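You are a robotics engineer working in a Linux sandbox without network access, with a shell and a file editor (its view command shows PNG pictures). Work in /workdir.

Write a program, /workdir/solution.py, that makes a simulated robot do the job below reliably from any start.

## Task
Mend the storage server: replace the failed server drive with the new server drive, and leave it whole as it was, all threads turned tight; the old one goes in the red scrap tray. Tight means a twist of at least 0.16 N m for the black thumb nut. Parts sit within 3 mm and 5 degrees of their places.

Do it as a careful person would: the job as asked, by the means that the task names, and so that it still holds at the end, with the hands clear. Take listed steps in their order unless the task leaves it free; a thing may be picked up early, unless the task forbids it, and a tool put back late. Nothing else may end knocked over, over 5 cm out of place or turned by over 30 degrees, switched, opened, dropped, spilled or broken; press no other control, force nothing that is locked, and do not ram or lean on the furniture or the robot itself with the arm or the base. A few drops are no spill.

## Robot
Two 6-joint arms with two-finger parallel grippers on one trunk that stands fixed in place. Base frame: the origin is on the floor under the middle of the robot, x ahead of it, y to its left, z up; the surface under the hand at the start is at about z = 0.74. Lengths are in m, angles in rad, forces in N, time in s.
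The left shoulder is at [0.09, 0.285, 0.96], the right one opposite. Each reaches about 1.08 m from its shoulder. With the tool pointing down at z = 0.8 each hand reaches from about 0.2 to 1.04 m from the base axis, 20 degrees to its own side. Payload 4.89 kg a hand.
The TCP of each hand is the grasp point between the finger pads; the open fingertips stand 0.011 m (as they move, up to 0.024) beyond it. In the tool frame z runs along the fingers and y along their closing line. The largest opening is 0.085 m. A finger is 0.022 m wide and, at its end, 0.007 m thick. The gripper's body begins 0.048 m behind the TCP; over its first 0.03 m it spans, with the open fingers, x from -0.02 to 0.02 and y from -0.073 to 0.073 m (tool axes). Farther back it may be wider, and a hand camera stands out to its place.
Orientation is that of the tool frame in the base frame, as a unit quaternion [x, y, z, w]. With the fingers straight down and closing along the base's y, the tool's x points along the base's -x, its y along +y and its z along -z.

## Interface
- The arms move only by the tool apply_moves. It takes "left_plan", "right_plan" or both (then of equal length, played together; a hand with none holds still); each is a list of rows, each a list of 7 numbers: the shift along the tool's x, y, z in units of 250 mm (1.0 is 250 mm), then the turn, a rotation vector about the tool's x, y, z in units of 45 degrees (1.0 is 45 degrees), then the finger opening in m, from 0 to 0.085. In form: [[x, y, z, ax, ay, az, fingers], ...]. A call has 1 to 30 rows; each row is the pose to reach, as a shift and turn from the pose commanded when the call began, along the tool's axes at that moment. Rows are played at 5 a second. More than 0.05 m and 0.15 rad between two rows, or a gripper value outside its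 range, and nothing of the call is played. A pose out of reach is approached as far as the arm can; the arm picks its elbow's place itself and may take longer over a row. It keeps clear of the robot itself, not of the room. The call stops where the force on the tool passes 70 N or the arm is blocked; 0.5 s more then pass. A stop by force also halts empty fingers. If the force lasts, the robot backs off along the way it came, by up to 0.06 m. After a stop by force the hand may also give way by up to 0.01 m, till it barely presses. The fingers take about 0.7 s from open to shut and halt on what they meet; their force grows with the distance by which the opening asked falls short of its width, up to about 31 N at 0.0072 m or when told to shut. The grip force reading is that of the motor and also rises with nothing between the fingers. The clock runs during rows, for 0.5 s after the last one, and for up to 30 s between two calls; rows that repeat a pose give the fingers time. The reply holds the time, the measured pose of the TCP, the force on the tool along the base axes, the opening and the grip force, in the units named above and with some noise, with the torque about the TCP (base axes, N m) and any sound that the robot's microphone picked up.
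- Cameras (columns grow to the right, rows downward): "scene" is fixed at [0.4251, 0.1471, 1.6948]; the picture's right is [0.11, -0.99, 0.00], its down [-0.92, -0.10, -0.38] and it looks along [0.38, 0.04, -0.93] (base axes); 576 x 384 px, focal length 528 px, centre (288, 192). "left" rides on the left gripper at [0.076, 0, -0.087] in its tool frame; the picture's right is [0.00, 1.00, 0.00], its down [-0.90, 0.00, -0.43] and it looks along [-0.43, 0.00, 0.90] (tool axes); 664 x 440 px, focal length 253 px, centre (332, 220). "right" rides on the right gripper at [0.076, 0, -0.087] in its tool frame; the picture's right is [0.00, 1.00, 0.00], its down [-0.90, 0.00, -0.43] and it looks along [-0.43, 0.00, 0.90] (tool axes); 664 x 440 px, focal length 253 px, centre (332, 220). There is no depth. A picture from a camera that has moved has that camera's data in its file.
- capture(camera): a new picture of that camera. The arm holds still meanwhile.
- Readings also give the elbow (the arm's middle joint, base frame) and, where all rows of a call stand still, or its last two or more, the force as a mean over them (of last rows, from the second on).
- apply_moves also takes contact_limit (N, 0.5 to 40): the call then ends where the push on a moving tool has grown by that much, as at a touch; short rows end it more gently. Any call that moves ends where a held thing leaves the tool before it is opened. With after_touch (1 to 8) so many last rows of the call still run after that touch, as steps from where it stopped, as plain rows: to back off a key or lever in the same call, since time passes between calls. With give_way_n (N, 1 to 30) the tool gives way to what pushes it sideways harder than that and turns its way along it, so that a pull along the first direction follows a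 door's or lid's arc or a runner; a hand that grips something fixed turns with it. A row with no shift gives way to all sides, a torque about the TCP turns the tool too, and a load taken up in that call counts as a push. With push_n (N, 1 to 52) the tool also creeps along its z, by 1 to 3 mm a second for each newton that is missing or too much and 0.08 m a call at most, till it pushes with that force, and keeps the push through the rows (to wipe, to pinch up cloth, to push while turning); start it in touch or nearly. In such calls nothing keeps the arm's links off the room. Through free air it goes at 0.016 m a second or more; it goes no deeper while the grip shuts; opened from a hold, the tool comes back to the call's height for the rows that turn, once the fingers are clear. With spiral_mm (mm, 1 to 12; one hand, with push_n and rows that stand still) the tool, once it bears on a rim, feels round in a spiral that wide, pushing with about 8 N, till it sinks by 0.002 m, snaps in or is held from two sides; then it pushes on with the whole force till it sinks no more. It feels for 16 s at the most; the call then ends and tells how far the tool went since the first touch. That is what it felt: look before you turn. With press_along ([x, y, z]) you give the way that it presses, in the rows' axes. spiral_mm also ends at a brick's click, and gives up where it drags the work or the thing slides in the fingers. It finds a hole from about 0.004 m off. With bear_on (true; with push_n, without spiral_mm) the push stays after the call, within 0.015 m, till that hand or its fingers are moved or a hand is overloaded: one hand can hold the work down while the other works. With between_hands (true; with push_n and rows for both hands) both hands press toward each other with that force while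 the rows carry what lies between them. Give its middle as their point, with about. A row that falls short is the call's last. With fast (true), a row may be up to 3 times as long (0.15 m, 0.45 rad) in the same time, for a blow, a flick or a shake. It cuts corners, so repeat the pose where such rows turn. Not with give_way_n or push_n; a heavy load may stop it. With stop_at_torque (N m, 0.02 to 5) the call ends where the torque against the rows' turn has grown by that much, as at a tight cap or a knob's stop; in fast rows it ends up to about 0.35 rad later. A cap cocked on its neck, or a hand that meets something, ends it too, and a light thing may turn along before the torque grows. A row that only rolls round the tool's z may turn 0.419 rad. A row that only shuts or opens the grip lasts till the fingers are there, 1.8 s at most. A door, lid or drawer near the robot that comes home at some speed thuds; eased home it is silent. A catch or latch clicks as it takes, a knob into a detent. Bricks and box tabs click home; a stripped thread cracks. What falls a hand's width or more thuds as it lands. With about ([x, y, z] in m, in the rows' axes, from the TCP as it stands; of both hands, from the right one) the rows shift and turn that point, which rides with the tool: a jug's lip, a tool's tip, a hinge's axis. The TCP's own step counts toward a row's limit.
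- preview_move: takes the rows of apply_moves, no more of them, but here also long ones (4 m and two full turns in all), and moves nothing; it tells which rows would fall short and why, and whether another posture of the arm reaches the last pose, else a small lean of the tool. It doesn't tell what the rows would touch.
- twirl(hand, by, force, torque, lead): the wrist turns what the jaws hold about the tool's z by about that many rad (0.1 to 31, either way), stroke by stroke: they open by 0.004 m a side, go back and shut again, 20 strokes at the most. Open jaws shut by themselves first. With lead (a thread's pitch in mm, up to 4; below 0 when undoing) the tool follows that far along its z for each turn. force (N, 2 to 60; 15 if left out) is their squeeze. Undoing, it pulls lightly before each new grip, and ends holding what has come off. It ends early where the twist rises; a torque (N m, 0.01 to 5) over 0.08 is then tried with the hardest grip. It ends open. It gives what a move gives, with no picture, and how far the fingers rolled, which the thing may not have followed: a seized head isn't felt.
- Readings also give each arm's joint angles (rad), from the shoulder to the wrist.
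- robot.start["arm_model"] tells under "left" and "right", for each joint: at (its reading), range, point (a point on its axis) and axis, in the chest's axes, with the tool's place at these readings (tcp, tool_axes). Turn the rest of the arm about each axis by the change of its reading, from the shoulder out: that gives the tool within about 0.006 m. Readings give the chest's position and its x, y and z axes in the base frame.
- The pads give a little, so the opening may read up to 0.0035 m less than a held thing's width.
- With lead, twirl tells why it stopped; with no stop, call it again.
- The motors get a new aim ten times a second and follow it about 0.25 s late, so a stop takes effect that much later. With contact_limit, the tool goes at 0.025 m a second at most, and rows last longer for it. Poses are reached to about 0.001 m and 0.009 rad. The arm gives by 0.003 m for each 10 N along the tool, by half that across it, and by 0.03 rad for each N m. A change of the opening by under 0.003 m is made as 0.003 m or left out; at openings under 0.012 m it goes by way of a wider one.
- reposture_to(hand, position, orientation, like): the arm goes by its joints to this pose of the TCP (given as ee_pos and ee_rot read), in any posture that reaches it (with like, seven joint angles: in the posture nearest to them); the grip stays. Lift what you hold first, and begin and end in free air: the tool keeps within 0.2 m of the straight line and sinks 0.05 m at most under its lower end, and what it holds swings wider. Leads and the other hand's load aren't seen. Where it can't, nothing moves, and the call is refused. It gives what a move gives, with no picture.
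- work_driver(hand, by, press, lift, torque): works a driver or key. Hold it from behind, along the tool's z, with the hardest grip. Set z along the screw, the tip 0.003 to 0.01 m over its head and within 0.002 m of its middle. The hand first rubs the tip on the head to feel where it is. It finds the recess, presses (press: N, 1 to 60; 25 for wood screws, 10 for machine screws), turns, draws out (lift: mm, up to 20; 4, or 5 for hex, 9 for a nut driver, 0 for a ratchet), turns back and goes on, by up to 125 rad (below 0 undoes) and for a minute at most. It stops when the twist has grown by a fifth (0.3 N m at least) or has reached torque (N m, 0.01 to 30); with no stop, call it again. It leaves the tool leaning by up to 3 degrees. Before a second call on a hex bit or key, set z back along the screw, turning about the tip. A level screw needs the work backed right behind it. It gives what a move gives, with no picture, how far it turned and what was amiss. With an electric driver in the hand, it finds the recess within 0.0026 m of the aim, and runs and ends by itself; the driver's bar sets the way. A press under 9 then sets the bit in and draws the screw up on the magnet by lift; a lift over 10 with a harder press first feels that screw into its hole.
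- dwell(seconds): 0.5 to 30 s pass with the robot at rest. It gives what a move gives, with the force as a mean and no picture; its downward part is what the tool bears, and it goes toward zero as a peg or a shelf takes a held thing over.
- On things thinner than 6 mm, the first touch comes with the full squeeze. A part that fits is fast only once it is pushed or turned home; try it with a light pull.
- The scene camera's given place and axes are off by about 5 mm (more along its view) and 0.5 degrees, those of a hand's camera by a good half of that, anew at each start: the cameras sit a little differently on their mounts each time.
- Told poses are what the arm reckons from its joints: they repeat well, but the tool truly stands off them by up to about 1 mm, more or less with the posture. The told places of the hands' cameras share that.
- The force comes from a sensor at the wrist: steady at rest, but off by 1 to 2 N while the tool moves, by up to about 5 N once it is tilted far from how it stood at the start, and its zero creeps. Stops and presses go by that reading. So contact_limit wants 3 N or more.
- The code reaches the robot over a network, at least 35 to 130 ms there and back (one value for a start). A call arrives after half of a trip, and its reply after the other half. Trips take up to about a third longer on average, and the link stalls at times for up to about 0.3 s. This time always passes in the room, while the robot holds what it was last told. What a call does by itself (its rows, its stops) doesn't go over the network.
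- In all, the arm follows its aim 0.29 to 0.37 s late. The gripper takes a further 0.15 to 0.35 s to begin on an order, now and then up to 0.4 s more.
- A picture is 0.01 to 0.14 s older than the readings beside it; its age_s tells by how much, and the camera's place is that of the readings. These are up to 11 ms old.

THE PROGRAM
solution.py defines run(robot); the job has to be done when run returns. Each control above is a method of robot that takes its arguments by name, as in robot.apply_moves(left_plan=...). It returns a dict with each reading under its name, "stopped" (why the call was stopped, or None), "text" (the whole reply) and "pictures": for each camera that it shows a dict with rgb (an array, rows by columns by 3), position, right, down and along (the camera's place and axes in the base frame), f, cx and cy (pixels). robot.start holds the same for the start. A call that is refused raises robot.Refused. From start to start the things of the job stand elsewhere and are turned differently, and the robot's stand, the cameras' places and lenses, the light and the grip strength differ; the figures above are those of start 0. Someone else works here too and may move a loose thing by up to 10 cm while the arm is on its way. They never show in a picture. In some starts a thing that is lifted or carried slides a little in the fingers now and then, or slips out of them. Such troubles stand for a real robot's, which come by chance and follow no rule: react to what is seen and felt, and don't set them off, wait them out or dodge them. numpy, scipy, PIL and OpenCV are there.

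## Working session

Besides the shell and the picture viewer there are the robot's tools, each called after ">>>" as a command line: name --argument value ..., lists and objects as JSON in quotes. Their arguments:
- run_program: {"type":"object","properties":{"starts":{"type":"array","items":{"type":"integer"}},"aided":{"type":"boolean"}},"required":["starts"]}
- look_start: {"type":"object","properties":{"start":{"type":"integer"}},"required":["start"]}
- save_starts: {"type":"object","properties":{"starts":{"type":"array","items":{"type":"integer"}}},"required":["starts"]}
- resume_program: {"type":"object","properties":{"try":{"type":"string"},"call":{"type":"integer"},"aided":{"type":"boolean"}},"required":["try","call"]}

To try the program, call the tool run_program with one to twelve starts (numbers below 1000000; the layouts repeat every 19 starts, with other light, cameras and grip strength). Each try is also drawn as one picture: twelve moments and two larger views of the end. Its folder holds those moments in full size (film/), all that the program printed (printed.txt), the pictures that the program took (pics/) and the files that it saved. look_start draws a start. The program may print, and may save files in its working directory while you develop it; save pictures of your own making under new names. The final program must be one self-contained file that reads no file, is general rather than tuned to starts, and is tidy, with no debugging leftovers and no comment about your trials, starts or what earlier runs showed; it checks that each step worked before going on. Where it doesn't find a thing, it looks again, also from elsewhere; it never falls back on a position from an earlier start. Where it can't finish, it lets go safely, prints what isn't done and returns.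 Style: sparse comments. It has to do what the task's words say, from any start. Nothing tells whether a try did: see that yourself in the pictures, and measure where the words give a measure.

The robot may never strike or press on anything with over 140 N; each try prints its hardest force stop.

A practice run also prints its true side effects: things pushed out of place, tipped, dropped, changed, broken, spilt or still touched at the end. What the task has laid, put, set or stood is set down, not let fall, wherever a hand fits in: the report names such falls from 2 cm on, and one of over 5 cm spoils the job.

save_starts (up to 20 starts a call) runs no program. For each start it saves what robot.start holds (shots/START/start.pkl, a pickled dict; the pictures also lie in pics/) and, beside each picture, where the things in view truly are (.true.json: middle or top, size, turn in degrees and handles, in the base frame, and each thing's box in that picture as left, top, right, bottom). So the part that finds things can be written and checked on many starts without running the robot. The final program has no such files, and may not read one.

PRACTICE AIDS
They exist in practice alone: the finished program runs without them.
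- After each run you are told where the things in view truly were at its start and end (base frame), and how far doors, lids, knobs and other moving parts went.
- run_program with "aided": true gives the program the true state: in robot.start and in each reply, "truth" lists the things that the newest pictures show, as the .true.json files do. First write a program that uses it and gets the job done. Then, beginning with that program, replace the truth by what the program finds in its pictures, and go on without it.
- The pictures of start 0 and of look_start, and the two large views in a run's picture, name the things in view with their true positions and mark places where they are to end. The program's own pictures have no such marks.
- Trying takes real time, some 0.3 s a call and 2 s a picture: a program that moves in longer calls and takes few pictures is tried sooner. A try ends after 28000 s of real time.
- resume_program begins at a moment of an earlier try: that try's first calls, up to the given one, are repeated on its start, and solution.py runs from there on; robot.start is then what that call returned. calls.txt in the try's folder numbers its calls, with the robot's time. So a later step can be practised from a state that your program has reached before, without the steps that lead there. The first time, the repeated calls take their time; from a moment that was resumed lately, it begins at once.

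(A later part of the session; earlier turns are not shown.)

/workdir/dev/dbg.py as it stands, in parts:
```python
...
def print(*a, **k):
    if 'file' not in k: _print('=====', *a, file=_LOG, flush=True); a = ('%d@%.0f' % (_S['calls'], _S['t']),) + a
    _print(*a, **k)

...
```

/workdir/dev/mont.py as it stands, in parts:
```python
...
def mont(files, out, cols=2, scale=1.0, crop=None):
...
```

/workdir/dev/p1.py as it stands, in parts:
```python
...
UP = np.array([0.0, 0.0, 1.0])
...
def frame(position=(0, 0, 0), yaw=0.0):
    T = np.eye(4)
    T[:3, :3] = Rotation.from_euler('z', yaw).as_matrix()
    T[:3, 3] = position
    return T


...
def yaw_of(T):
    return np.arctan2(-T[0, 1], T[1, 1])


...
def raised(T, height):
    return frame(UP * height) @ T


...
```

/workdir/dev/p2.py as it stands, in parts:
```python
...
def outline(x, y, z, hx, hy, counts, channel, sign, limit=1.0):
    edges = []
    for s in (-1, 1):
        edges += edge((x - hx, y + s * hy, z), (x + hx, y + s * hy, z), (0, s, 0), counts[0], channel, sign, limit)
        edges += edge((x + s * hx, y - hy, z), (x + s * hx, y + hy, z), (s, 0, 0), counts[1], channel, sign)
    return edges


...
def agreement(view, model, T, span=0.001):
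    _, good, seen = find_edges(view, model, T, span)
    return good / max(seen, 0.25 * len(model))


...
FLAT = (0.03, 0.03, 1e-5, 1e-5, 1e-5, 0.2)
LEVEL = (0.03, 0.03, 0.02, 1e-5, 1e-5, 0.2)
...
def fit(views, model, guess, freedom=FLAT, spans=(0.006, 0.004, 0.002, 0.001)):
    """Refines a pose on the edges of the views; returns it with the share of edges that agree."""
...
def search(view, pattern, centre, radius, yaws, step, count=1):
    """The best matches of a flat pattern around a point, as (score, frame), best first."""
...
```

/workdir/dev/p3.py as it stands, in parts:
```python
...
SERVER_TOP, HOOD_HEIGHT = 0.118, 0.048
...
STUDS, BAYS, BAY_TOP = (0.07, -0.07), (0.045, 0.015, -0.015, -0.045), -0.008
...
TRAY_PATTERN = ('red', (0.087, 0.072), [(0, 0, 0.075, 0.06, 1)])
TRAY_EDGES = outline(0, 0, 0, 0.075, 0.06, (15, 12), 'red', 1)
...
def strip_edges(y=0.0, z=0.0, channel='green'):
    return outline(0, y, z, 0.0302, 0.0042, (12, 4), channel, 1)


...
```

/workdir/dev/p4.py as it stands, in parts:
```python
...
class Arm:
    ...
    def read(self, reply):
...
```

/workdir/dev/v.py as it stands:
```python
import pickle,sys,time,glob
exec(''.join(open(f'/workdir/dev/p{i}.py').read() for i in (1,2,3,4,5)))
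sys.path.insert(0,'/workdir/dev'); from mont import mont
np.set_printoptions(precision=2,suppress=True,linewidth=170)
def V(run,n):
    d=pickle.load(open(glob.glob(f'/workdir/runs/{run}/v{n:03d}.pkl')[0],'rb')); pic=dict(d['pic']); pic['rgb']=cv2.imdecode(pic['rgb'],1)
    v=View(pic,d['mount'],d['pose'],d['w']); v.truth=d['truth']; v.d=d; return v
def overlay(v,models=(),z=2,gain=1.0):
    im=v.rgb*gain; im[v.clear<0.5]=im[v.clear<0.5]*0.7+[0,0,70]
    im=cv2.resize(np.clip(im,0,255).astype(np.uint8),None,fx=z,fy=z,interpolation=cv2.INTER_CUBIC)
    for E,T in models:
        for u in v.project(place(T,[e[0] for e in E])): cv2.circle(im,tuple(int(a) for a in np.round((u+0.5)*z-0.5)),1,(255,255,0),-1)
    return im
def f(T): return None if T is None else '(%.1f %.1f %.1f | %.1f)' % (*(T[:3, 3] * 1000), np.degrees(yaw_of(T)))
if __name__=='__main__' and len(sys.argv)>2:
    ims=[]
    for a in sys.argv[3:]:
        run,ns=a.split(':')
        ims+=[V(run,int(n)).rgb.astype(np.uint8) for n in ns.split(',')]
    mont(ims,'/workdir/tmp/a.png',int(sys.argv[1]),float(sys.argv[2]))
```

>>> run_program --starts '[19,22,23,24,25,26,27,28,29,30,31,32]' --aided true

```text
start 19: the program ran to its end; ended at 1237 s after 246 calls; force stops 0; side effects: none; picture: runs/019_start19/film.png
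truly, at the start (base frame, m): storage server middle [0.828, 0.116, 0.804], turned -95.0 degrees; server hood middle [0.828, 0.116, 0.844], turned -95.0 degrees; server drive middle [0.632, 0.178, 0.794], turned -101.0 degrees; black thumb nut middle [0.834, 0.186, 0.867], turned -95.0 degrees; black thumb nut middle [0.822, 0.047, 0.867], turned -95.0 degrees; red scrap tray top [0.79, -0.073, 0.744], turned -90.0 degrees; socket frame middle [0.594, 0.407, 0.751], turned -90.0 degrees; drive holder middle [0.632, 0.178, 0.757], turned -101.0 degrees; tall thumb nut middle [0.708, 0.383, 0.763], turned 90.0 degrees; blue heat sink middle [0.662, 0.413, 0.752], turned -82.0 degrees; processor middle [0.592, 0.489, 0.755], turned 0.0 degrees; tall thumb nut middle [0.753, 0.383, 0.763], turned 90.0 degrees; gold heat sink middle [0.654, 0.487, 0.756], turned -94.0 degrees; cooler tray middle [0.71, 0.443, 0.748], turned -90.0 degrees; tall thumb nut middle [0.798, 0.383, 0.763], turned 90.0 degrees; cooler fan middle [0.72, 0.479, 0.751], turned -95.0 degrees
truly, at the end (base frame, m): storage server middle [0.828, 0.117, 0.804], turned -95.0 degrees; server hood middle [0.829, 0.117, 0.844], turned -95.0 degrees; black thumb nut middle [0.834, 0.186, 0.867], turned -117.0 degrees; black thumb nut middle [0.822, 0.047, 0.867], turned -119.0 degrees; failed server drive middle [0.786, -0.073, 0.749], turned 174.0 degrees; red scrap tray top [0.792, -0.073, 0.744], turned -90.0 degrees; processor middle [0.592, 0.489, 0.755], turned 0.0 degrees; mouse box middle [0.608, -0.459, 0.758], turned 3.0 degrees; socket frame middle [0.594, 0.407, 0.751], turned -90.0 degrees; charger box middle [0.608, -0.364, 0.757], turned -2.0 degrees; gold heat sink middle [0.654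, 0.487, 0.756], turned -94.0 degrees; blue heat sink middle [0.662, 0.413, 0.752], turned -82.0 degrees; brown carton left bottom flap middle [0.591, -0.639, 0.748], turned to 0.0 degrees (shut 90.0, open 0.0); tall thumb nut middle [0.708, 0.383, 0.763], turned 90.0 degrees; brown carton front bottom flap middle [0.587, -0.674, 0.742], turned to 0.0 degrees (shut 90.0, open 0.0); cooler tray middle [0.71, 0.443, 0.748], turned -90.0 degrees
truly, parts that move: brown carton left bottom flap turns from 90 (shut) to 0 (open) degrees: 0 at the start, 0 to 0 on the way, 0 at the end; brown carton front bottom flap turns from 90 (shut) to 0 (open) degrees: 0 at the start, 0 to 0 on the way, 0 at the end; brown carton left wall turns from 90 (shut) to 0 (open) degrees: 2 at the start, 2 to 2 on the way, 2 at the end
246@1237 done

start 22: the program ran to its end; ended at 1176 s after 230 calls; force stops 0; side effects: none; picture: runs/019_start22/film.png
truly, at the start (base frame, m): storage server middle [0.662, 0.008, 0.804], turned -82.0 degrees; server hood middle [0.662, 0.008, 0.844], turned -82.0 degrees; server drive middle [0.655, 0.161, 0.794], turned -93.0 degrees; black thumb nut middle [0.652, 0.077, 0.867], turned -82.0 degrees; black thumb nut middle [0.672, -0.061, 0.867], turned -82.0 degrees; red scrap tray top [0.69, -0.173, 0.744], turned -90.0 degrees; tall thumb nut middle [0.608, 0.283, 0.763], turned 90.0 degrees; tall thumb nut middle [0.653, 0.283, 0.763], turned 90.0 degrees; blue heat sink middle [0.562, 0.313, 0.752], turned -82.0 degrees; tall thumb nut middle [0.698, 0.283, 0.763], turned 90.0 degrees; socket frame middle [0.494, 0.307, 0.751], turned -90.0 degrees; drive holder middle [0.655, 0.161, 0.757], turned -93.0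 degrees; cooler tray middle [0.61, 0.343, 0.748], turned -90.0 degrees; tall thumb nut middle [0.743, 0.283, 0.763], turned 90.0 degrees; gold heat sink middle [0.554, 0.387, 0.756], turned -94.0 degrees; cooler fan middle [0.62, 0.379, 0.751], turned -95.0 degrees
truly, at the end (base frame, m): storage server middle [0.661, 0.008, 0.804], turned -82.0 degrees; server hood middle [0.662, 0.008, 0.844], turned -82.0 degrees; black thumb nut middle [0.652, 0.077, 0.867], turned -87.0 degrees; black thumb nut middle [0.671, -0.061, 0.867], turned -90.0 degrees; failed server drive middle [0.686, -0.171, 0.749], turned 172.0 degrees; red scrap tray top [0.692, -0.173, 0.744], turned -90.0 degrees; charger box middle [0.508, -0.464, 0.757], turned -2.0 degrees; processor middle [0.492, 0.389, 0.755], turned 0.0 degrees; mouse box middle [0.508, -0.559, 0.758], turned 3.0 degrees; gold heat sink middle [0.554, 0.387, 0.756], turned -94.0 degrees; socket frame middle [0.494, 0.307, 0.751], turned -90.0 degrees; memory box middle [0.618, -0.479, 0.75], turned -87.0 degrees; blue heat sink middle [0.562, 0.313, 0.752], turned -82.0 degrees; cooler fan middle [0.62, 0.379, 0.751], turned -95.0 degrees; fan box middle [0.623, -0.584, 0.753], turned -95.0 degrees; cooler tray middle [0.61, 0.343, 0.748], turned -90.0 degrees
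230@1176 done

start 23: the program ran to its end; ended at 630 s after 122 calls; force stops 0; side effects: none; picture: runs/019_start23/film.png
truly, at the start (base frame, m): storage server middle [0.569, 0.062, 0.804], turned -123.0 degrees; server hood middle [0.569, 0.062, 0.844], turned -123.0 degrees; server drive middle [0.548, 0.225, 0.794], turned -93.0 degrees; black thumb nut middle [0.606, 0.121, 0.867], turned -123.0 degrees; black thumb nut middle [0.531, 0.003, 0.867], turned -123.0 degrees; red scrap tray top [0.69, -0.123, 0.744], turned -90.0 degrees; tall thumb nut middle [0.653, 0.333, 0.763], turned 90.0 degrees; tall thumb nut middle [0.698, 0.333, 0.763], turned 90.0 degrees; tall thumb nut middle [0.608, 0.333, 0.763], turned 90.0 degrees; tall thumb nut middle [0.743, 0.333, 0.763], turned 90.0 degrees; blue heat sink middle [0.562, 0.363, 0.752], turned -82.0 degrees; copper heat sink middle [0.716, 0.425, 0.76], turned -87.0 degrees; cooler tray middle [0.61, 0.393, 0.748], turned -90.0 degrees; cooler fan middle [0.62, 0.429, 0.751], turned -95.0 degrees; drive holder middle [0.548, 0.225, 0.757], turned -93.0 degrees; red scrap tray middle [0.69, -0.123, 0.754], turned -90.0 degrees
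truly, at the end (base frame, m): storage server middle [0.568, 0.062, 0.804], turned -123.0 degrees; server hood middle [0.729, 0.061, 0.774], turned -92.0 degrees; server drive middle [0.593, 0.1, 0.8], turned -123.0 degrees; server drive middle [0.577, 0.075, 0.8], turned -123.0 degrees; server drive middle [0.548, 0.225, 0.794], turned -93.0 degrees; server drive middle [0.544, 0.024, 0.8], turned -123.0 degrees; black thumb nut middle [0.458, -0.048, 0.749], turned -126.0 degrees; failed server drive middle [0.683, -0.123, 0.749], turned 7.0 degrees; red scrap tray top [0.692, -0.123, 0.744], turned -90.0 degrees; drive holder middle [0.548, 0.225, 0.757], turned -93.0 degrees; red scrap tray middle [0.692, -0.123, 0.754], turned -90.0 degrees; tall thumb nut middle [0.608, 0.333, 0.763], turned 90.0 degrees; tall thumb nut middle [0.653, 0.333, 0.763], turned 90.0 degrees; tall thumb nut middle [0.698, 0.333, 0.763], turned 90.0 degrees; mouse box middle [0.508, -0.509, 0.758], turned 3.0 degrees; charger box middle [0.508, -0.414, 0.757], turned -2.0 degrees
truly, parts that move: brown carton left bottom flap turns from 90 (shut) to 0 (open) degrees: 0 at the start, 0 to 0 on the way, 0 at the end; brown carton left wall turns from 90 (shut) to 0 (open) degrees: 2 at the start, 2 to 2 on the way, 2 at the end
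110@622 scrapping the failed drive: the failed drive is not seen in the tray
113@625 scrapping the failed drive: the failed drive is lost
116@626 scrapping the failed drive: the failed drive is lost
119@628 scrapping the failed drive: the failed drive is lost
122@630 scrapping the failed drive: the failed drive is lost
122@630 NOT DONE scrapping the failed drive

start 24: the program ran to its end; ended at 1231 s after 234 calls; force stops 0; side effects: none; picture: runs/019_start24/film.png
truly, at the start (base frame, m): storage server middle [0.789, 0.004, 0.804], turned -73.0 degrees; server hood middle [0.789, 0.004, 0.844], turned -73.0 degrees; server drive middle [0.813, 0.17, 0.794], turned -92.0 degrees; black thumb nut middle [0.768, 0.071, 0.867], turned -73.0 degrees; black thumb nut middle [0.81, -0.063, 0.867], turned -73.0 degrees; red scrap tray top [0.84, -0.173, 0.744], turned -90.0 degrees; socket frame middle [0.644, 0.307, 0.751], turned -90.0 degrees; processor middle [0.642, 0.389, 0.755], turned 0.0 degrees; blue heat sink middle [0.712, 0.313, 0.752], turned -82.0 degrees; tall thumb nut middle [0.758, 0.283, 0.763], turned 90.0 degrees; gold heat sink middle [0.704, 0.387, 0.756], turned -94.0 degrees; tall thumb nut middle [0.803, 0.283, 0.763], turned 90.0 degrees; cooler tray middle [0.76, 0.343, 0.748], turned -90.0 degrees; cooler fan middle [0.77, 0.379, 0.751], turned -95.0 degrees; tall thumb nut middle [0.848, 0.283, 0.763], turned 90.0 degrees; drive holder middle [0.813, 0.17, 0.757], turned -92.0 degrees
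truly, at the end (base frame, m): storage server middle [0.789, 0.004, 0.804], turned -73.0 degrees; server hood middle [0.789, 0.004, 0.844], turned -73.0 degrees; black thumb nut middle [0.768, 0.071, 0.867], turned -87.0 degrees; black thumb nut middle [0.809, -0.063, 0.867], turned -93.0 degrees; failed server drive middle [0.834, -0.168, 0.749], turned 176.0 degrees; red scrap tray top [0.842, -0.173, 0.744], turned -90.0 degrees; charger box middle [0.658, -0.464, 0.757], turned -2.0 degrees; processor middle [0.642, 0.389, 0.755], turned 0.0 degrees; mouse box middle [0.658, -0.559, 0.758], turned 3.0 degrees; socket frame middle [0.644, 0.307, 0.751], turned -90.0 degrees; gold heat sink middle [0.704, 0.387, 0.756], turned -94.0 degrees
234@1231 done

start 25: the program ran to its end; ended at 1207 s after 227 calls; force stops 0; side effects: none; picture: runs/019_start25/film.png
truly, at the start (base frame, m): storage server middle [0.846, 0.117, 0.804], turned -91.0 degrees; server hood middle [0.846, 0.117, 0.844], turned -91.0 degrees; server drive middle [0.674, 0.191, 0.794], turned -68.0 degrees; black thumb nut middle [0.847, 0.187, 0.867], turned -91.0 degrees; black thumb nut middle [0.844, 0.047, 0.867], turned -91.0 degrees; red scrap tray top [0.79, -0.073, 0.744], turned -90.0 degrees; tall thumb nut middle [0.708, 0.383, 0.763], turned 90.0 degrees; socket frame middle [0.594, 0.407, 0.751], turned -90.0 degrees; blue heat sink middle [0.662, 0.413, 0.752], turned -82.0 degrees; processor middle [0.592, 0.489, 0.755], turned 0.0 degrees; gold heat sink middle [0.654, 0.487, 0.756], turned -94.0 degrees; tall thumb nut middle [0.753, 0.383, 0.763], turned 90.0 degrees; cooler tray middle [0.71, 0.443, 0.748], turned -90.0 degrees; cooler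 fan middle [0.72, 0.479, 0.751], turned -95.0 degrees; tall thumb nut middle [0.798, 0.383, 0.763], turned 90.0 degrees; charger box middle [0.608, -0.364, 0.757], turned -2.0 degrees
truly, at the end (base frame, m): storage server middle [0.846, 0.117, 0.804], turned -91.0 degrees; server hood middle [0.846, 0.117, 0.844], turned -91.0 degrees; black thumb nut middle [0.847, 0.187, 0.867], turned -111.0 degrees; black thumb nut middle [0.844, 0.047, 0.867], turned -111.0 degrees; failed server drive middle [0.786, -0.074, 0.749], turned 173.0 degrees; red scrap tray top [0.792, -0.074, 0.744], turned -90.0 degrees; mouse box middle [0.608, -0.459, 0.758], turned 3.0 degrees; charger box middle [0.608, -0.364, 0.757], turned -2.0 degrees; blue heat sink middle [0.662, 0.413, 0.752], turned -82.0 degrees; brown carton left bottom flap middle [0.591, -0.639, 0.748], turned to 0.0 degrees (shut 90.0, open 0.0); tall thumb nut middle [0.708, 0.383, 0.763], turned 90.0 degrees; brown carton front bottom flap middle [0.587, -0.674, 0.742], turned to 0.0 degrees (shut 90.0, open 0.0); cooler tray middle [0.71, 0.443, 0.748], turned -90.0 degrees; cooler fan middle [0.72, 0.479, 0.751], turned -95.0 degrees; fan box middle [0.723, -0.484, 0.753], turned -95.0 degrees
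truly, parts that move: brown carton left bottom flap turns from 90 (shut) to 0 (open) degrees: 0 at the start, 0 to 0 on the way, 0 at the end; brown carton front bottom flap turns from 90 (shut) to 0 (open) degrees: 0 at the start, 0 to 0 on the way, 0 at the end; brown carton left wall turns from 90 (shut) to 0 (open) degrees: 2 at the start, 2 to 2 on the way, 2 at the end
227@1207 done

start 26: the program ran to its end; ended at 758 s after 194 calls; force stops 0; side effects: none; picture: runs/019_start26/film.png
truly, at the start (base frame, m): storage server middle [0.83, 0.109, 0.804], turned -100.0 degrees; server hood middle [0.83, 0.109, 0.844], turned -100.0 degrees; server drive middle [0.882, 0.276, 0.794], turned -70.0 degrees; black thumb nut middle [0.842, 0.178, 0.867], turned -100.0 degrees; black thumb nut middle [0.818, 0.04, 0.867], turned -100.0 degrees; red scrap tray top [0.84, -0.073, 0.744], turned -90.0 degrees; socket frame middle [0.644, 0.407, 0.751], turned -90.0 degrees; processor middle [0.642, 0.489, 0.755], turned 0.0 degrees; gold heat sink middle [0.704, 0.487, 0.756], turned -94.0 degrees; blue heat sink middle [0.712, 0.413, 0.752], turned -82.0 degrees; tall thumb nut middle [0.758, 0.383, 0.763], turned 90.0 degrees; cooler tray middle [0.76, 0.443, 0.748], turned -90.0 degrees; cooler fan middle [0.77, 0.479, 0.751], turned -95.0 degrees; tall thumb nut middle [0.803, 0.383, 0.763], turned 90.0 degrees; tall thumb nut middle [0.848, 0.383, 0.763], turned 90.0 degrees; copper heat sink middle [0.866, 0.475, 0.76], turned -87.0 degrees
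truly, at the end (base frame, m): storage server middle [0.83, 0.109, 0.804], turned -100.0 degrees; server hood middle [0.698, 0.107, 0.774], turned -100.0 degrees; server drive middle [0.838, 0.153, 0.8], turned -100.0 degrees; server drive middle [0.833, 0.124, 0.8], turned -100.0 degrees; server drive middle [0.882, 0.276, 0.794], turned -70.0 degrees; server drive middle [0.822, 0.065, 0.8], turned -100.0 degrees; black thumb nut middle [0.738, 0.239, 0.749], turned -105.0 degrees; black thumb nut middle [0.709, -0.032, 0.749], turned -105.0 degrees; failed server drive middle [0.833, -0.072, 0.749], turned 5.0 degrees; red scrap tray top [0.843, -0.073, 0.744], turned -90.0 degrees; drive holder middle [0.882, 0.276, 0.757], turned -70.0 degrees; server leaflet middle [1.074, 0.099, 0.873], turned -89.0 degrees; red scrap tray middle [0.843, -0.073, 0.754], turned -90.0 degrees; tall thumb nut middle [0.848, 0.383, 0.763], turned 90.0 degrees; tall thumb nut middle [0.803, 0.383, 0.763], turned 90.0 degrees; tall thumb nut middle [0.893, 0.383, 0.763], turned 90.0 degrees
truly, parts that move: brown carton left bottom flap turns from 90 (shut) to 0 (open) degrees: 0 at the start, 0 to 0 on the way, 0 at the end
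117@636 scrapping the failed drive: it does not keep still
147@677 scrapping the failed drive: it does not keep still
188@754 scrapping the failed drive: the failed drive is not seen in the tray
191@757 scrapping the failed drive: the failed drive is lost
194@758 scrapping the failed drive: the failed drive is lost
194@758 NOT DONE scrapping the failed drive

start 27: the program ran to its end; ended at 1166 s after 232 calls; force stops 0; side effects: none; picture: runs/019_start27/film.png
truly, at the start (base frame, m): storage server middle [0.829, -0.04, 0.804], turned -85.0 degrees; server hood middle [0.829, -0.04, 0.844], turned -85.0 degrees; server drive middle [0.851, 0.124, 0.794], turned -86.0 degrees; black thumb nut middle [0.823, 0.03, 0.867], turned -85.0 degrees; black thumb nut middle [0.834, -0.11, 0.867], turned -85.0 degrees; red scrap tray top [0.89, -0.223, 0.744], turned -90.0 degrees; socket frame middle [0.694, 0.257, 0.751], turned -90.0 degrees; processor middle [0.692, 0.339, 0.755], turned 0.0 degrees; blue heat sink middle [0.762, 0.263, 0.752], turned -82.0 degrees; gold heat sink middle [0.754, 0.337, 0.756], turned -94.0 degrees; tall thumb nut middle [0.808, 0.233, 0.763], turned 90.0 degrees; cooler tray middle [0.81, 0.293, 0.748], turned -90.0 degrees
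truly, at the end (base frame, m): storage server middle [0.828, -0.04, 0.804], turned -85.0 degrees; server hood middle [0.828, -0.039, 0.844], turned -85.0 degrees; black thumb nut middle [0.823, 0.03, 0.867], turned -92.0 degrees; black thumb nut middle [0.834, -0.109, 0.867], turned -90.0 degrees; failed server drive middle [0.887, -0.222, 0.749], turned 172.0 degrees; red scrap tray top [0.893, -0.223, 0.744], turned -90.0 degrees; charger box middle [0.708, -0.514, 0.757], turned -2.0 degrees; processor middle [0.692, 0.339, 0.755], turned 0.0 degrees
232@1166 done

start 28: the program ran to its end; ended at 1224 s after 236 calls; force stops 0; side effects: none; picture: runs/019_start28/film.png
truly, at the start (base frame, m): storage server middle [0.816, -0.036, 0.804], turned -86.0 degrees; server hood middle [0.816, -0.036, 0.844], turned -86.0 degrees; server drive middle [0.95, 0.146, 0.794], turned -88.0 degrees; black thumb nut middle [0.812, 0.034, 0.867], turned -86.0 degrees; black thumb nut middle [0.821, -0.106, 0.867], turned -86.0 degrees; red scrap tray top [0.89, -0.223, 0.744], turned -90.0 degrees; socket frame middle [0.694, 0.257, 0.751], turned -90.0 degrees; processor middle [0.692, 0.339, 0.755], turned 0.0 degrees; blue heat sink middle [0.762, 0.263, 0.752], turned -82.0 degrees; tall thumb nut middle [0.808, 0.233, 0.763], turned 90.0 degrees; gold heat sink middle [0.754, 0.337, 0.756], turned -94.0 degrees; charger box middle [0.708, -0.514, 0.757], turned -2.0 degrees; cooler tray middle [0.81, 0.293, 0.748], turned -90.0 degrees; tall thumb nut middle [0.853, 0.233, 0.763], turned 90.0 degrees; cooler fan middle [0.82, 0.329, 0.751], turned -95.0 degrees; tall thumb nut middle [0.898, 0.233, 0.763], turned 90.0 degrees
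truly, at the end (base frame, m): storage server middle [0.816, -0.036, 0.804], turned -86.0 degrees; server hood middle [0.815, -0.035, 0.844], turned -86.0 degrees; black thumb nut middle [0.811, 0.034, 0.867], turned -89.0 degrees; black thumb nut middle [0.821, -0.106, 0.867], turned -151.0 degrees; failed server drive middle [0.886, -0.222, 0.749], turned 173.0 degrees; red scrap tray top [0.892, -0.222, 0.744], turned -90.0 degrees; charger box middle [0.708, -0.514, 0.757], turned -2.0 degrees; processor middle [0.692, 0.339, 0.755], turned 0.0 degrees
236@1224 done

start 29: the program ran to its end; ended at 1211 s after 229 calls; force stops 0; side effects: none; picture: runs/019_start29/film.png
truly, at the start (base frame, m): storage server middle [0.775, 0.061, 0.804], turned -88.0 degrees; server hood middle [0.775, 0.061, 0.844], turned -88.0 degrees; server drive middle [0.899, 0.217, 0.794], turned -94.0 degrees; black thumb nut middle [0.773, 0.131, 0.867], turned -88.0 degrees; black thumb nut middle [0.777, -0.009, 0.867], turned -88.0 degrees; red scrap tray top [0.84, -0.123, 0.744], turned -90.0 degrees; charger box middle [0.658, -0.414, 0.757], turned -2.0 degrees; memory box middle [0.768, -0.429, 0.75], turned -87.0 degrees; mouse box middle [0.658, -0.509, 0.758], turned 3.0 degrees; red scrap tray middle [0.84, -0.123, 0.754], turned -90.0 degrees; socket frame middle [0.644, 0.357, 0.751], turned -90.0 degrees; return label middle [0.893, -0.454, 0.815], turned -90.0 degrees; processor middle [0.642, 0.439, 0.755], turned 0.0 degrees
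truly, at the end (base frame, m): storage server middle [0.775, 0.061, 0.804], turned -88.0 degrees; server hood middle [0.775, 0.061, 0.844], turned -88.0 degrees; black thumb nut middle [0.772, 0.131, 0.867], turned -100.0 degrees; black thumb nut middle [0.777, -0.009, 0.867], turned -121.0 degrees; failed server drive middle [0.834, -0.125, 0.749], turned 174.0 degrees; red scrap tray top [0.844, -0.124, 0.744], turned -90.0 degrees; processor middle [0.642, 0.439, 0.755], turned 0.0 degrees; mouse box middle [0.658, -0.509, 0.758], turned 3.0 degrees; charger box middle [0.658, -0.414, 0.757], turned -2.0 degrees; socket frame middle [0.644, 0.357, 0.751], turned -90.0 degrees; gold heat sink middle [0.704, 0.437, 0.756], turned -94.0 degrees; blue heat sink middle [0.712, 0.363, 0.752], turned -82.0 degrees
229@1211 done

start 30: the program ran to its end; ended at 625 s after 120 calls; force stops 0; side effects: none; picture: runs/019_start30/film.png
truly, at the start (base frame, m): storage server middle [0.69, 0.099, 0.804], turned -100.0 degrees; server hood middle [0.69, 0.099, 0.844], turned -100.0 degrees; server drive middle [0.733, 0.267, 0.794], turned -99.0 degrees; black thumb nut middle [0.702, 0.168, 0.867], turned -100.0 degrees; black thumb nut middle [0.678, 0.03, 0.867], turned -100.0 degrees; red scrap tray top [0.74, -0.073, 0.744], turned -90.0 degrees; tall thumb nut middle [0.658, 0.383, 0.763], turned 90.0 degrees; socket frame middle [0.544, 0.407, 0.751], turned -90.0 degrees; blue heat sink middle [0.612, 0.413, 0.752], turned -82.0 degrees; tall thumb nut middle [0.703, 0.383, 0.763], turned 90.0 degrees; processor middle [0.542, 0.489, 0.755], turned 0.0 degrees; gold heat sink middle [0.604, 0.487, 0.756], turned -94.0 degrees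; cooler tray middle [0.66, 0.443, 0.748], turned -90.0 degrees; tall thumb nut middle [0.748, 0.383, 0.763], turned 90.0 degrees; cooler fan middle [0.67, 0.479, 0.751], turned -95.0 degrees; drive holder middle [0.733, 0.267, 0.757], turned -99.0 degrees
truly, at the end (base frame, m): storage server middle [0.69, 0.099, 0.804], turned -100.0 degrees; server hood middle [0.558, 0.099, 0.774], turned -100.0 degrees; server drive middle [0.698, 0.143, 0.8], turned -100.0 degrees; server drive middle [0.693, 0.114, 0.8], turned -100.0 degrees; server drive middle [0.733, 0.267, 0.794], turned -99.0 degrees; server drive middle [0.682, 0.055, 0.8], turned -100.0 degrees; black thumb nut middle [0.597, 0.229, 0.749], turned -105.0 degrees; black thumb nut middle [0.607, -0.041, 0.749], turned -77.0 degrees; failed server drive middle [0.736, -0.074, 0.749], turned 7.0 degrees; red scrap tray top [0.742, -0.073, 0.744], turned -90.0 degrees; drive holder middle [0.733, 0.267, 0.757], turned -99.0 degrees; red scrap tray middle [0.742, -0.073, 0.754], turned -90.0 degrees; server leaflet middle [0.971, 0.166, 0.873], turned -92.0 degrees; tall thumb nut middle [0.703, 0.383, 0.763], turned 90.0 degrees; tall thumb nut middle [0.748, 0.383, 0.763], turned 90.0 degrees; tall thumb nut middle [0.793, 0.383, 0.763], turned 90.0 degrees
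truly, parts that move: brown carton left bottom flap turns from 90 (shut) to 0 (open) degrees: 0 at the start, 0 to 0 on the way, 0 at the end; brown carton front bottom flap turns from 90 (shut) to 0 (open) degrees: 0 at the start, 0 to 0 on the way, 0 at the end; brown carton left wall turns from 90 (shut) to 0 (open) degrees: 2 at the start, 2 to 2 on the way, 2 at the end
108@618 scrapping the failed drive: the failed drive is not seen in the tray
111@620 scrapping the failed drive: the failed drive is lost
114@622 scrapping the failed drive: the failed drive is lost
117@623 scrapping the failed drive: the failed drive is lost
120@625 scrapping the failed drive: the failed drive is lost
120@625 NOT DONE scrapping the failed drive

start 31: the program ran to its end; ended at 603 s after 122 calls; force stops 0; side effects: none; picture: runs/019_start31/film.png
truly, at the start (base frame, m): storage server middle [0.55, -0.074, 0.804], turned -117.0 degrees; server hood middle [0.55, -0.074, 0.844], turned -117.0 degrees; server drive middle [0.741, 0.111, 0.794], turned -105.0 degrees; black thumb nut middle [0.583, -0.012, 0.867], turned -117.0 degrees; black thumb nut middle [0.518, -0.136, 0.867], turned -117.0 degrees; red scrap tray top [0.735, -0.166, 0.744], turned -16.0 degrees; tall thumb nut middle [0.608, 0.233, 0.763], turned 90.0 degrees; tall thumb nut middle [0.653, 0.233, 0.763], turned 90.0 degrees; tall thumb nut middle [0.698, 0.233, 0.763], turned 90.0 degrees; blue heat sink middle [0.562, 0.263, 0.752], turned -82.0 degrees; tall thumb nut middle [0.743, 0.233, 0.763], turned 90.0 degrees; socket frame middle [0.494, 0.257, 0.751], turned -90.0 degrees; cooler tray middle [0.61, 0.293, 0.748], turned -90.0 degrees; cooler fan middle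 [0.62, 0.329, 0.751], turned -95.0 degrees; gold heat sink middle [0.554, 0.337, 0.756], turned -94.0 degrees; drive holder middle [0.741, 0.111, 0.757], turned -105.0 degrees
truly, at the end (base frame, m): storage server middle [0.55, -0.074, 0.804], turned -117.0 degrees; server hood middle [0.52, 0.096, 0.774], turned -163.0 degrees; server drive middle [0.571, -0.034, 0.8], turned -117.0 degrees; server drive middle [0.557, -0.061, 0.8], turned -117.0 degrees; server drive middle [0.741, 0.111, 0.794], turned -105.0 degrees; server drive middle [0.53, -0.114, 0.8], turned -117.0 degrees; black thumb nut middle [0.452, -0.193, 0.749], turned 68.0 degrees; black thumb nut middle [0.501, -0.234, 0.749], turned -111.0 degrees; failed server drive middle [0.734, -0.171, 0.749], turned 79.0 degrees; red scrap tray top [0.736, -0.164, 0.744], turned -16.0 degrees; red scrap tray middle [0.736, -0.164, 0.754], turned -16.0 degrees; drive holder middle [0.741, 0.111, 0.757], turned -105.0 degrees; tall thumb nut middle [0.608, 0.233, 0.763], turned 90.0 degrees; tall thumb nut middle [0.653, 0.233, 0.763], turned 90.0 degrees; processor middle [0.492, 0.339, 0.755], turned 0.0 degrees; tall thumb nut middle [0.698, 0.233, 0.763], turned 90.0 degrees
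110@595 scrapping the failed drive: the failed drive is not seen in the tray
113@598 scrapping the failed drive: the failed drive is lost
116@600 scrapping the failed drive: the failed drive is lost
119@601 scrapping the failed drive: the failed drive is lost
122@603 scrapping the failed drive: the failed drive is lost
122@603 NOT DONE scrapping the failed drive

start 32: the program ran to its end; ended at 1180 s after 231 calls; force stops 0; side effects: none; picture: runs/019_start32/film.png
truly, at the start (base frame, m): storage server middle [0.724, 0.065, 0.804], turned -89.0 degrees; server hood middle [0.724, 0.065, 0.844], turned -89.0 degrees; server drive middle [0.742, 0.211, 0.794], turned -88.0 degrees; black thumb nut middle [0.723, 0.135, 0.867], turned -89.0 degrees; black thumb nut middle [0.725, -0.005, 0.867], turned -89.0 degrees; red scrap tray top [0.74, -0.123, 0.744], turned -90.0 degrees; tall thumb nut middle [0.658, 0.333, 0.763], turned 90.0 degrees; tall thumb nut middle [0.703, 0.333, 0.763], turned 90.0 degrees; blue heat sink middle [0.612, 0.363, 0.752], turned -82.0 degrees; tall thumb nut middle [0.748, 0.333, 0.763], turned 90.0 degrees; socket frame middle [0.544, 0.357, 0.751], turned -90.0 degrees; cooler tray middle [0.66, 0.393, 0.748], turned -90.0 degrees; drive holder middle [0.742, 0.211, 0.757], turned -88.0 degrees; gold heat sink middle [0.604, 0.437, 0.756], turned -94.0 degrees; tall thumb nut middle [0.793, 0.333, 0.763], turned 90.0 degrees; cooler fan middle [0.67, 0.429, 0.751], turned -95.0 degrees
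truly, at the end (base frame, m): storage server middle [0.724, 0.065, 0.804], turned -89.0 degrees; server hood middle [0.724, 0.065, 0.844], turned -89.0 degrees; black thumb nut middle [0.723, 0.135, 0.867], turned -75.0 degrees; black thumb nut middle [0.725, -0.005, 0.867], turned -104.0 degrees; failed server drive middle [0.737, -0.123, 0.749], turned 172.0 degrees; red scrap tray top [0.742, -0.123, 0.744], turned -90.0 degrees; processor middle [0.542, 0.439, 0.755], turned 0.0 degrees; mouse box middle [0.558, -0.509, 0.758], turned 3.0 degrees; charger box middle [0.558, -0.414, 0.757], turned -2.0 degrees; socket frame middle [0.544, 0.357, 0.751], turned -90.0 degrees; gold heat sink middle [0.604, 0.437, 0.756], turned -94.0 degrees; blue heat sink middle [0.612, 0.363, 0.752], turned -82.0 degrees; tall thumb nut middle [0.658, 0.333, 0.763], turned 90.0 degrees; memory box middle [0.668, -0.429, 0.75], turned -87.0 degrees; cooler fan middle [0.67, 0.429, 0.751], turned -95.0 degrees; fan box middle [0.673, -0.534, 0.753], turned -95.0 degrees
truly, parts that move: brown carton left bottom flap turns from 90 (shut) to 0 (open) degrees: 0 at the start, 0 to 0 on the way, 0 at the end
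231@1180 done
```

```bash
cd /workdir; for s in 23 26 30 31; do echo == $s; grep -n "LOOK\|=====" runs/019_start$s/log.txt | grep -B2 "not seen" | cut -c1-200; done; dev/L 019_start26 96 150 150
```

```text
== 23
142: 100  594    LOOK v026 server(568 62 804|-33) failed_drive(727 -124 935|270)
153: 110  622    LOOK v027 failed_drive(683 -123 749|97 tilt 90) tray(692 -123 754|0)
155:===== scrapping the failed drive: the failed drive is not seen in the tray
== 26
249: 179  728    LOOK v052 failed_drive(811 -31 937|-90)
259: 188  754    LOOK v053 failed_drive(833 -72 749|95 tilt 90) tray(843 -73 754|0)
261:===== scrapping the failed drive: the failed drive is not seen in the tray
== 30
141:  99  591    LOOK v026 failed_drive(776 -76 936|270)
151: 108  618    LOOK v027 failed_drive(736 -74 749|97 tilt 90) tray(742 -73 754|0)
153:===== scrapping the failed drive: the failed drive is not seen in the tray
== 31
143: 101  566    LOOK v026 failed_drive(770 -167 937|-90)
153: 110  595    LOOK v027 failed_drive(734 -171 749|169 tilt 90) tray(736 -164 754|74)
155:===== scrapping the failed drive: the failed drive is not seen in the tray
 96 607 LOOK v026 
 96 607 see_case (830.2 109.8 856.8 | -9.9) 
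 97 611 l move<lower<approach (827.7 95.4 880.3 | 79.9) F [0.5 1. 0.3] w 85.1 g 0
 98 612 l move<approach<pull_drive (827.7 95.4 880.5 | 79.9) F [0.1 1.1 0.3] w 85.1 g 0
 99 612 LOOK v027 
 99 612 see_case None 
 100 614 l move<rise<travel (827.6 95.1 930.3 | 79.9) F [-0.4 0.9 -0.6] w 85.1 g 0
 101 615 l move<travel<sight (827.6 95.1 930.2 | 79.9) F [-0.4 0.7 -0.6] w 85.1 g 0
 102 615 LOOK v028 
 102 615 see_case (830.5 110.0 856.8 | -10.0) 
 103 619 l move<lower<approach (827.6 95.2 879.9 | 79.9) F [-0.2 1.2 0.4] w 85.1 g 0
 104 620 l move<approach<pull_drive (827.6 95.2 880.1 | 79.9) F [-0.1 0.9 0.6] w 85.1 g 0
 105 620 LOOK v029 
 105 620 see_case None 
 106 622 l move<rise<travel (827.6 95.0 929.7 | 79.9) F [ 0.1 1.1 -0.2] w 85.1 g 0
 107 624 l move<travel<sight (827.6 95.0 929.6 | 79.9) F [ 0.1 1. -0.4] w 85.1 g 0
 108 624 LOOK v030 
 108 624 see_case (830.1 109.8 856.8 | -9.9) 
 109 627 l move<lower<approach (827.7 95.1 879.9 | 80.3) F [0.3 1.5 0.4] w 85.1 g 0
 110 628 l move<approach<pull_drive (827.7 95.1 880.1 | 80.3) F [0.3 1.4 0.4] w 85.1 g 0
 111 628 LOOK v031 
 111 628 see_case None 
 112 630 l move<rise<travel (827.6 95.0 930.4 | 80.3) F [ 0. 0.9 -0.1] w 85.1 g 0
 113 632 l move<travel<sight (827.6 95.0 930.3 | 80.3) F [-0.1 1. 0. ] w 85.1 g 0
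 114 632 LOOK v032 
 114 632 see_case (830.3 109.6 856.8 | -10.0) 
 115 635 l move<lower<approach (827.6 95.0 879.8 | 80.1) F [0. 0.9 0.8] w 85.1 g 0
 116 636 l move<approach<pull_drive (827.6 95.0 880.0 | 80.1) F [0. 1.1 0.7] w 85.1 g 0
 117 636 LOOK v033 
 117 636 see_case None 
 118 638 l move<rise<back_off (827.8 95.1 929.6 | 80.1) F [ 0.3 1.1 -0.2] w 85.1 g 0
 119 640 l move<travel<sight (827.5 94.1 929.6 | 80.1) F [ 0. 1.5 -0.4] w 85.1 g 0
 120 640 LOOK v034 
 120 640 see_case (830.3 109.7 856.8 | -10.1) 
 121 643 l move<lower<approach (827.8 94.7 880.6 | 80.1) F [-0.2 1. 0.8] w 85.1 g 0
 122 645 l move<approach<pull_drive (827.7 94.5 879.6 | 80.1) F [-0.4 1.3 0.7] w 85.1 g 0
 123 645 LOOK v035 
 123 645 see_case None 
 124 647 l move<rise<travel (827.8 94.4 930.1 | 80.1) F [0.1 1.2 0. ] w 85.1 g 0
 125 648 l move<travel<sight (827.8 94.4 930.0 | 79.6) F [ 0.2 1.2 -0.1] w 85.1 g 0
 126 648 LOOK v036 
 126 648 see_case (830.5 109.5 856.8 | -10.0) 
 127 652 l move<lower<approach (828.0 94.6 879.4 | 80.0) F [0.2 0.9 0.2] w 85.1 g 0
 128 653 l move<approach<pull_drive (828.0 94.8 879.8 | 79.9) F [0.2 1.3 0.4] w 85.1 g 0
 129 653 LOOK v037 
 129 653 see_case None 
 130 655 l move<rise<travel (827.9 94.7 930.0 | 79.9) F [-0.1 0.9 -0.4] w 85.1 g 0
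 131 656 l move<travel<sight (827.9 94.7 930.0 | 79.9) F [ 0. 0.9 -0.5] w 85.1 g 0
 132 656 LOOK v038 
 132 656 see_case (830.1 109.7 856.8 | -10.0) 
 133 660 l move<lower<approach (827.4 95.1 879.6 | 79.9) F [0.4 0.9 0.2] w 85.1 g 0
 134 661 l move<approach<pull_drive (827.3 95.1 879.9 | 79.9) F [0.4 0.8 0.4] w 85.1 g 0
 135 661 LOOK v039 
 135 661 see_case None 
 136 663 l move<rise<travel (827.2 94.9 930.5 | 79.9) F [ 0.1 1.2 -0.2] w 85.1 g 0
 137 664 l move<travel<sight (827.2 94.9 930.5 | 79.9) F [ 0. 1. -0.5] w 85.1 g 0
 138 664 LOOK v040 
 138 664 see_case (830.1 109.8 856.8 | -9.9) 
 139 668 l move<lower<approach (828.0 94.9 879.7 | 79.9) F [0.3 0.7 1. ] w 85.1 g 0
 140 669 l move<approach<pull_drive (828.0 94.9 880.0 | 79.9) F [0.3 0.7 0.9] w 85.1 g 0
 141 669 LOOK v041 
 141 669 see_case None 
 142 671 l move<rise<travel (827.3 95.1 929.9 | 80.4) F [ 0. 0.7 -0.3] w 85.1 g 0
 143 672 l move<travel<sight (827.3 95.0 929.8 | 80.4) F [-0.1 0.7 -0.3] w 85.1 g 0
 144 672 LOOK v042 
 144 672 see_case (830.1 109.8 856.8 | -9.9) 
 145 676 l move<lower<approach (827.6 95.1 879.9 | 80.4) F [0.1 1.2 0.5] w 85.1 g 0
 146 677 l move<approach<pull_drive (827.5 95.1 880.1 | 80.4) F [0.1 1.2 0.6] w 85.1 g 0
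 147 677 LOOK v043 
 147 677 see_case None 
 148 679 l move<rise<back_off (827.6 95.2 929.6 | 80.4) F [ 0. 1. -0.1] w 85.1 g 0
 149 681 l move<travel<sight (828.4 94.0 929.8 | 79.9) F [0.2 0.8 0.4] w 85.1 g 0
 150 681 LOOK v044 
 150 681 see_case (830.5 109.7 856.8 | -10.1) 
```

```bash
cd /workdir; python3 dev/v.py 3 0.9 019_start23:27 019_start26:53 019_start30:27 019_start26:26,27 019_start22:27; grep -n "calibrate (\|calibrate  *(" runs/019_start*/log.txt | cut -c1-150
```

```text
runs/019_start19/log.txt:30:  15   25       calibrate (827.5 116.2 858.5 | -4.9) [-2.5  0.1 -4.9  0.8  0.9 -2.7]
runs/019_start19/log.txt:53:  26   48       calibrate (828.2 116.6 857.9 | -5.1) [ 0.3 -0.3 -0.  -1.1  0.3  6.1]
runs/019_start22/log.txt:30:  15   24       calibrate (662.0 8.2 857.5 | 8.0) [-1.7  2.  -1.1  2.1 -3.3  4.9]
runs/019_start22/log.txt:53:  26   47       calibrate (661.6 8.6 857.7 | 8.1) [ 0.9  1.3 -3.8  0.4  6.5  2.3]
runs/019_start23/log.txt:30:  15   24       calibrate (569.0 62.3 858.5 | -32.6) [-1.5  1.4  2.1  0.6 -2.6 -0.9]
runs/019_start23/log.txt:53:  26   47       calibrate (568.4 62.4 858.5 | -32.8) [ 1.7  1.4  7.   4.7 -0.2  8.7]
runs/019_start24/log.txt:30:  15   25       calibrate (788.7 3.3 857.7 | 17.3) [-3.1  2.7 -6.3  2.7  1.6 -6.7]
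runs/019_start24/log.txt:53:  26   48       calibrate (789.4 3.6 856.9 | 17.0) [ 1.  -1.1 -0.9  4.6 -1.8 -3.8]
runs/019_start25/log.txt:30:  15   26       calibrate (846.1 117.4 858.0 | -0.9) [-0.   1.4  1.8  4.   1.1 -2.2]
runs/019_start25/log.txt:53:  26   50       calibrate (845.7 117.1 857.8 | -1.1) [-1.1  1.1 -0.5  3.4  4.   3.1]
runs/019_start26/log.txt:30:  15   26       calibrate (830.2 108.8 858.3 | -10.0) [-2.2  1.3  4.9 -7.6  0.9  1.8]
runs/019_start26/log.txt:53:  26   49       calibrate (830.2 109.1 856.8 | -10.1) [-0.8  1.9  2.3  1.3  0.7  2. ]
runs/019_start27/log.txt:34:  19   29       calibrate (829.3 -40.0 858.6 | 4.6) [-0.7 -0.1  4.5  6.4  7.2  0.1]
runs/019_start27/log.txt:57:  30   52       calibrate (829.1 -39.8 858.6 | 4.6) [ 1.5  2.8 -0.1 -0.  -0.6 -1.6]
runs/019_start28/log.txt:34:  19   31       calibrate (815.3 -36.2 858.9 | 3.7) [ 0.6  1.8 -2.9  9.9 -3.   2. ]
runs/019_start28/log.txt:57:  30   55       calibrate (816.5 -35.7 857.7 | 3.8) [ 0.6 -0.7  4.6 -0.7 -4.   1.3]
runs/019_start29/log.txt:30:  15   26       calibrate (774.3 60.9 857.7 | 1.8) [ 1.7 -2.6 -4.4  1.6 -0.5 -1.7]
runs/019_start29/log.txt:53:  26   50       calibrate (773.9 62.5 857.3 | 1.8) [ 0.3 -0.3  1.1 -3.6 -3.2 -0.4]
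runs/019_start30/log.txt:30:  15   24       calibrate (690.2 98.7 857.9 | -9.9) [ 1.8 -2.6  1.2 -1.  -1.3 -1.7]
runs/019_start30/log.txt:53:  26   47       calibrate (690.0 98.8 858.0 | -9.7) [ 2.   0.2  0.5 -5.7 -3.4  1.3]
runs/019_start31/log.txt:30:  15   26       calibrate (550.3 -74.3 857.9 | -27.6) [ 2.   0.4  1.2 -5.5  3.4 -3.9]
runs/019_start31/log.txt:53:  26   48       calibrate (550.0 -74.0 857.4 | -27.8) [ 2.7  1.5 -2.5 -3.3  0.3  2.3]
runs/019_start32/log.txt:30:  15   24       calibrate (724.3 64.4 858.4 | 0.5) [ 2.2 -2.3  4.1  0.2 -3.5  2.4]
runs/019_start32/log.txt:53:  26   47       calibrate (724.2 65.5 858.9 | 0.7) [-0.2 -0.7  0.2 -5.5  1.9  1.9]
```

View /workdir/tmp/a.png

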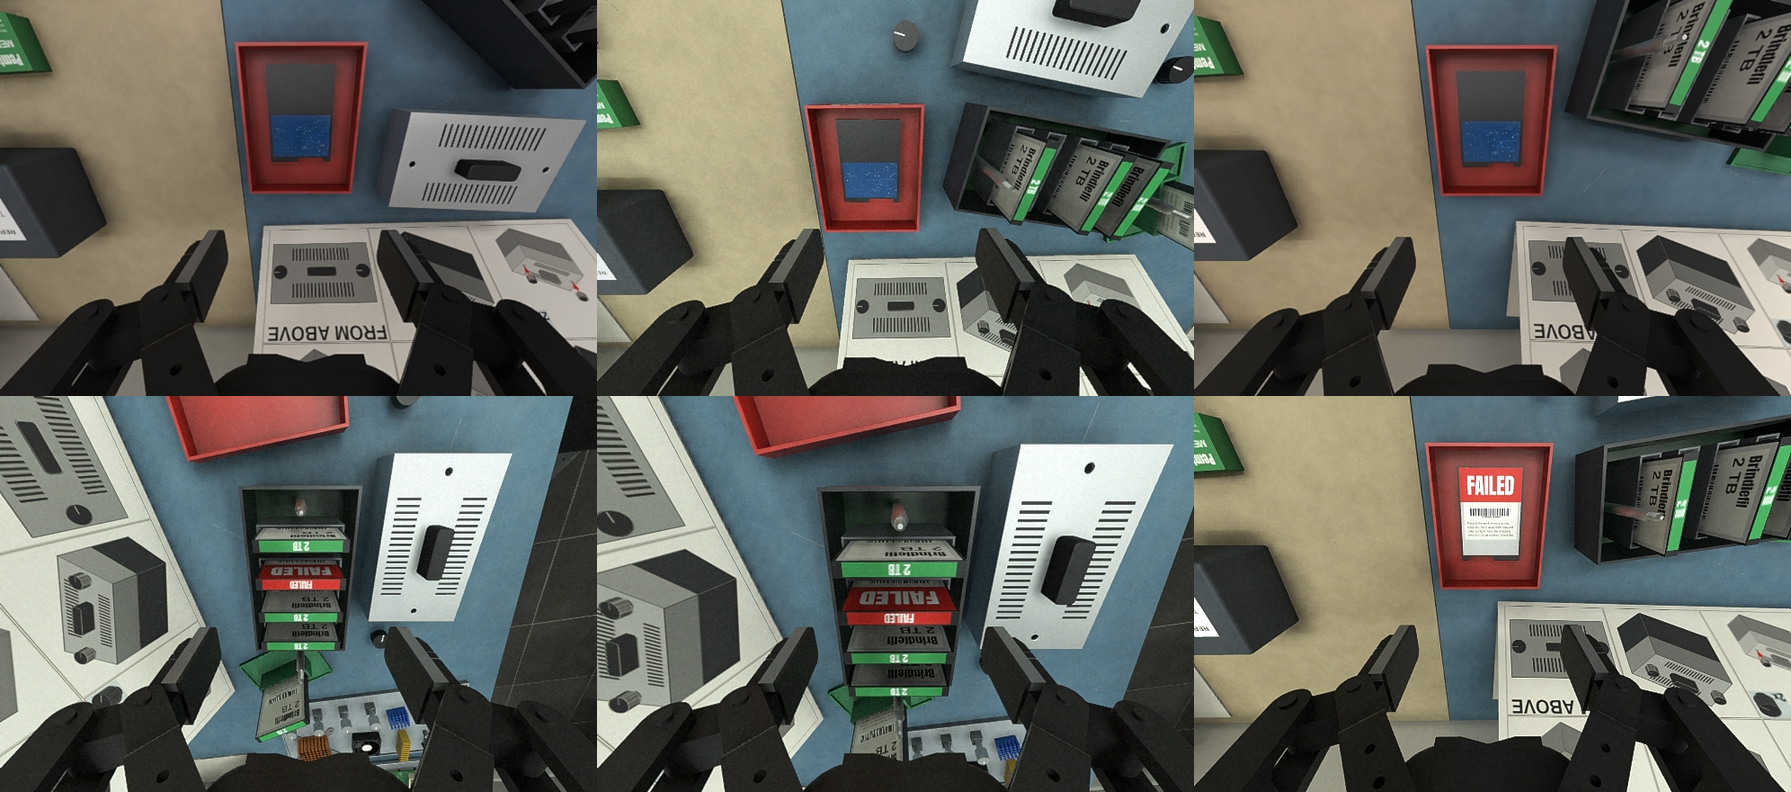

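```bash
cd /workdir; grep -A1 "LOOK v027" runs/019_start23/log.txt runs/019_start30/log.txt runs/019_start22/log.txt| cut -c1-150; cat > tmp/a.py <<'E'
exec(open('/workdir/dev/v.py').read().split("if __name__")[0])
for run,n,g in (('019_start23',27,(.69,-.123,.768,0)),('019_start30',27,(.74,-.073,.768,0)),('019_start22',27,(.69,-.173,.768,0))):
    v=V(run,n); G=frame(g[:3],g[3])
    for s,T in search(v,TRAY_PATTERN,G[:3,3],0.012,[0],0.003):
        T2,sh=fit([v],TRAY_EDGES,T,FLAT,(0.012,0.008,0.004,0.002)); print(run,s,sh,f(T2))
v=V('019_start26',27); G=frame((.8302,.1098,.8568),np.radians(-9.9))
pattern = ('vivid', (0.04, 0.08), [(0, y, 0.03, 0.0042, 1) for y in BAYS])
strips = [e for y in BAYS for e in strip_edges(y, BAY_TOP, 'vivid')]
rim = outline(0, 0, -HOOD_HEIGHT, 0.0501, 0.0842, (8, 12), 'grey', 0)
for s,T in search(v,pattern,G[:3,3]+BAY_TOP*UP,0.012,yaw_of(G)+np.radians(np.arange(-6,7,3)),0.0015,3):
    T,sh=fit([v],strips,raised(T,-BAY_TOP),FLAT,(0.003,0.002,0.001)); print(s,sh,f(T),agreement(v,rim,T,0.002))
    T2,sh=fit([v],strips,T,LEVEL,(0.003,0.002,0.001)); print(s,sh,f(T2),agreement(v,rim,T2,0.002))
    mont([overlay(v,[(strips,T),(rim,T)]),overlay(v,[(strips,T2),(rim,T2)])],'/workdir/tmp/a.png',2,0.75)
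    break
E
python3 tmp/a.py
```

```text
runs/019_start23/log.txt: 110  622    LOOK v027 failed_drive(683 -123 749|97 tilt 90) tray(692 -123 754|0)
runs/019_start23/log.txt- 110  622       see_tray None 
--
runs/019_start30/log.txt: 108  618    LOOK v027 failed_drive(736 -74 749|97 tilt 90) tray(742 -73 754|0)
runs/019_start30/log.txt- 108  618       see_tray None 
--
runs/019_start22/log.txt: 112  620    LOOK v027 failed_drive(686 -171 749|262 tilt 90) tray(692 -173 754|0)
runs/019_start22/log.txt- 112  620       see_tray (691.8 -172.0 767.7 | -0.1) 
019_start23 0.43518108 0.9444444444444444 (692.2 -123.1 768.0 | 0.2)
019_start30 0.42453867 1.0 (741.5 -73.7 768.0 | 0.2)
019_start22 0.73872966 1.0 (691.8 -172.0 768.0 | -0.1)
0.7871353 0.5078125 (829.8 110.1 856.8 | -9.9) 0.475
0.7871353 1.0 (830.0 108.6 858.8 | -10.0) 0.775
```

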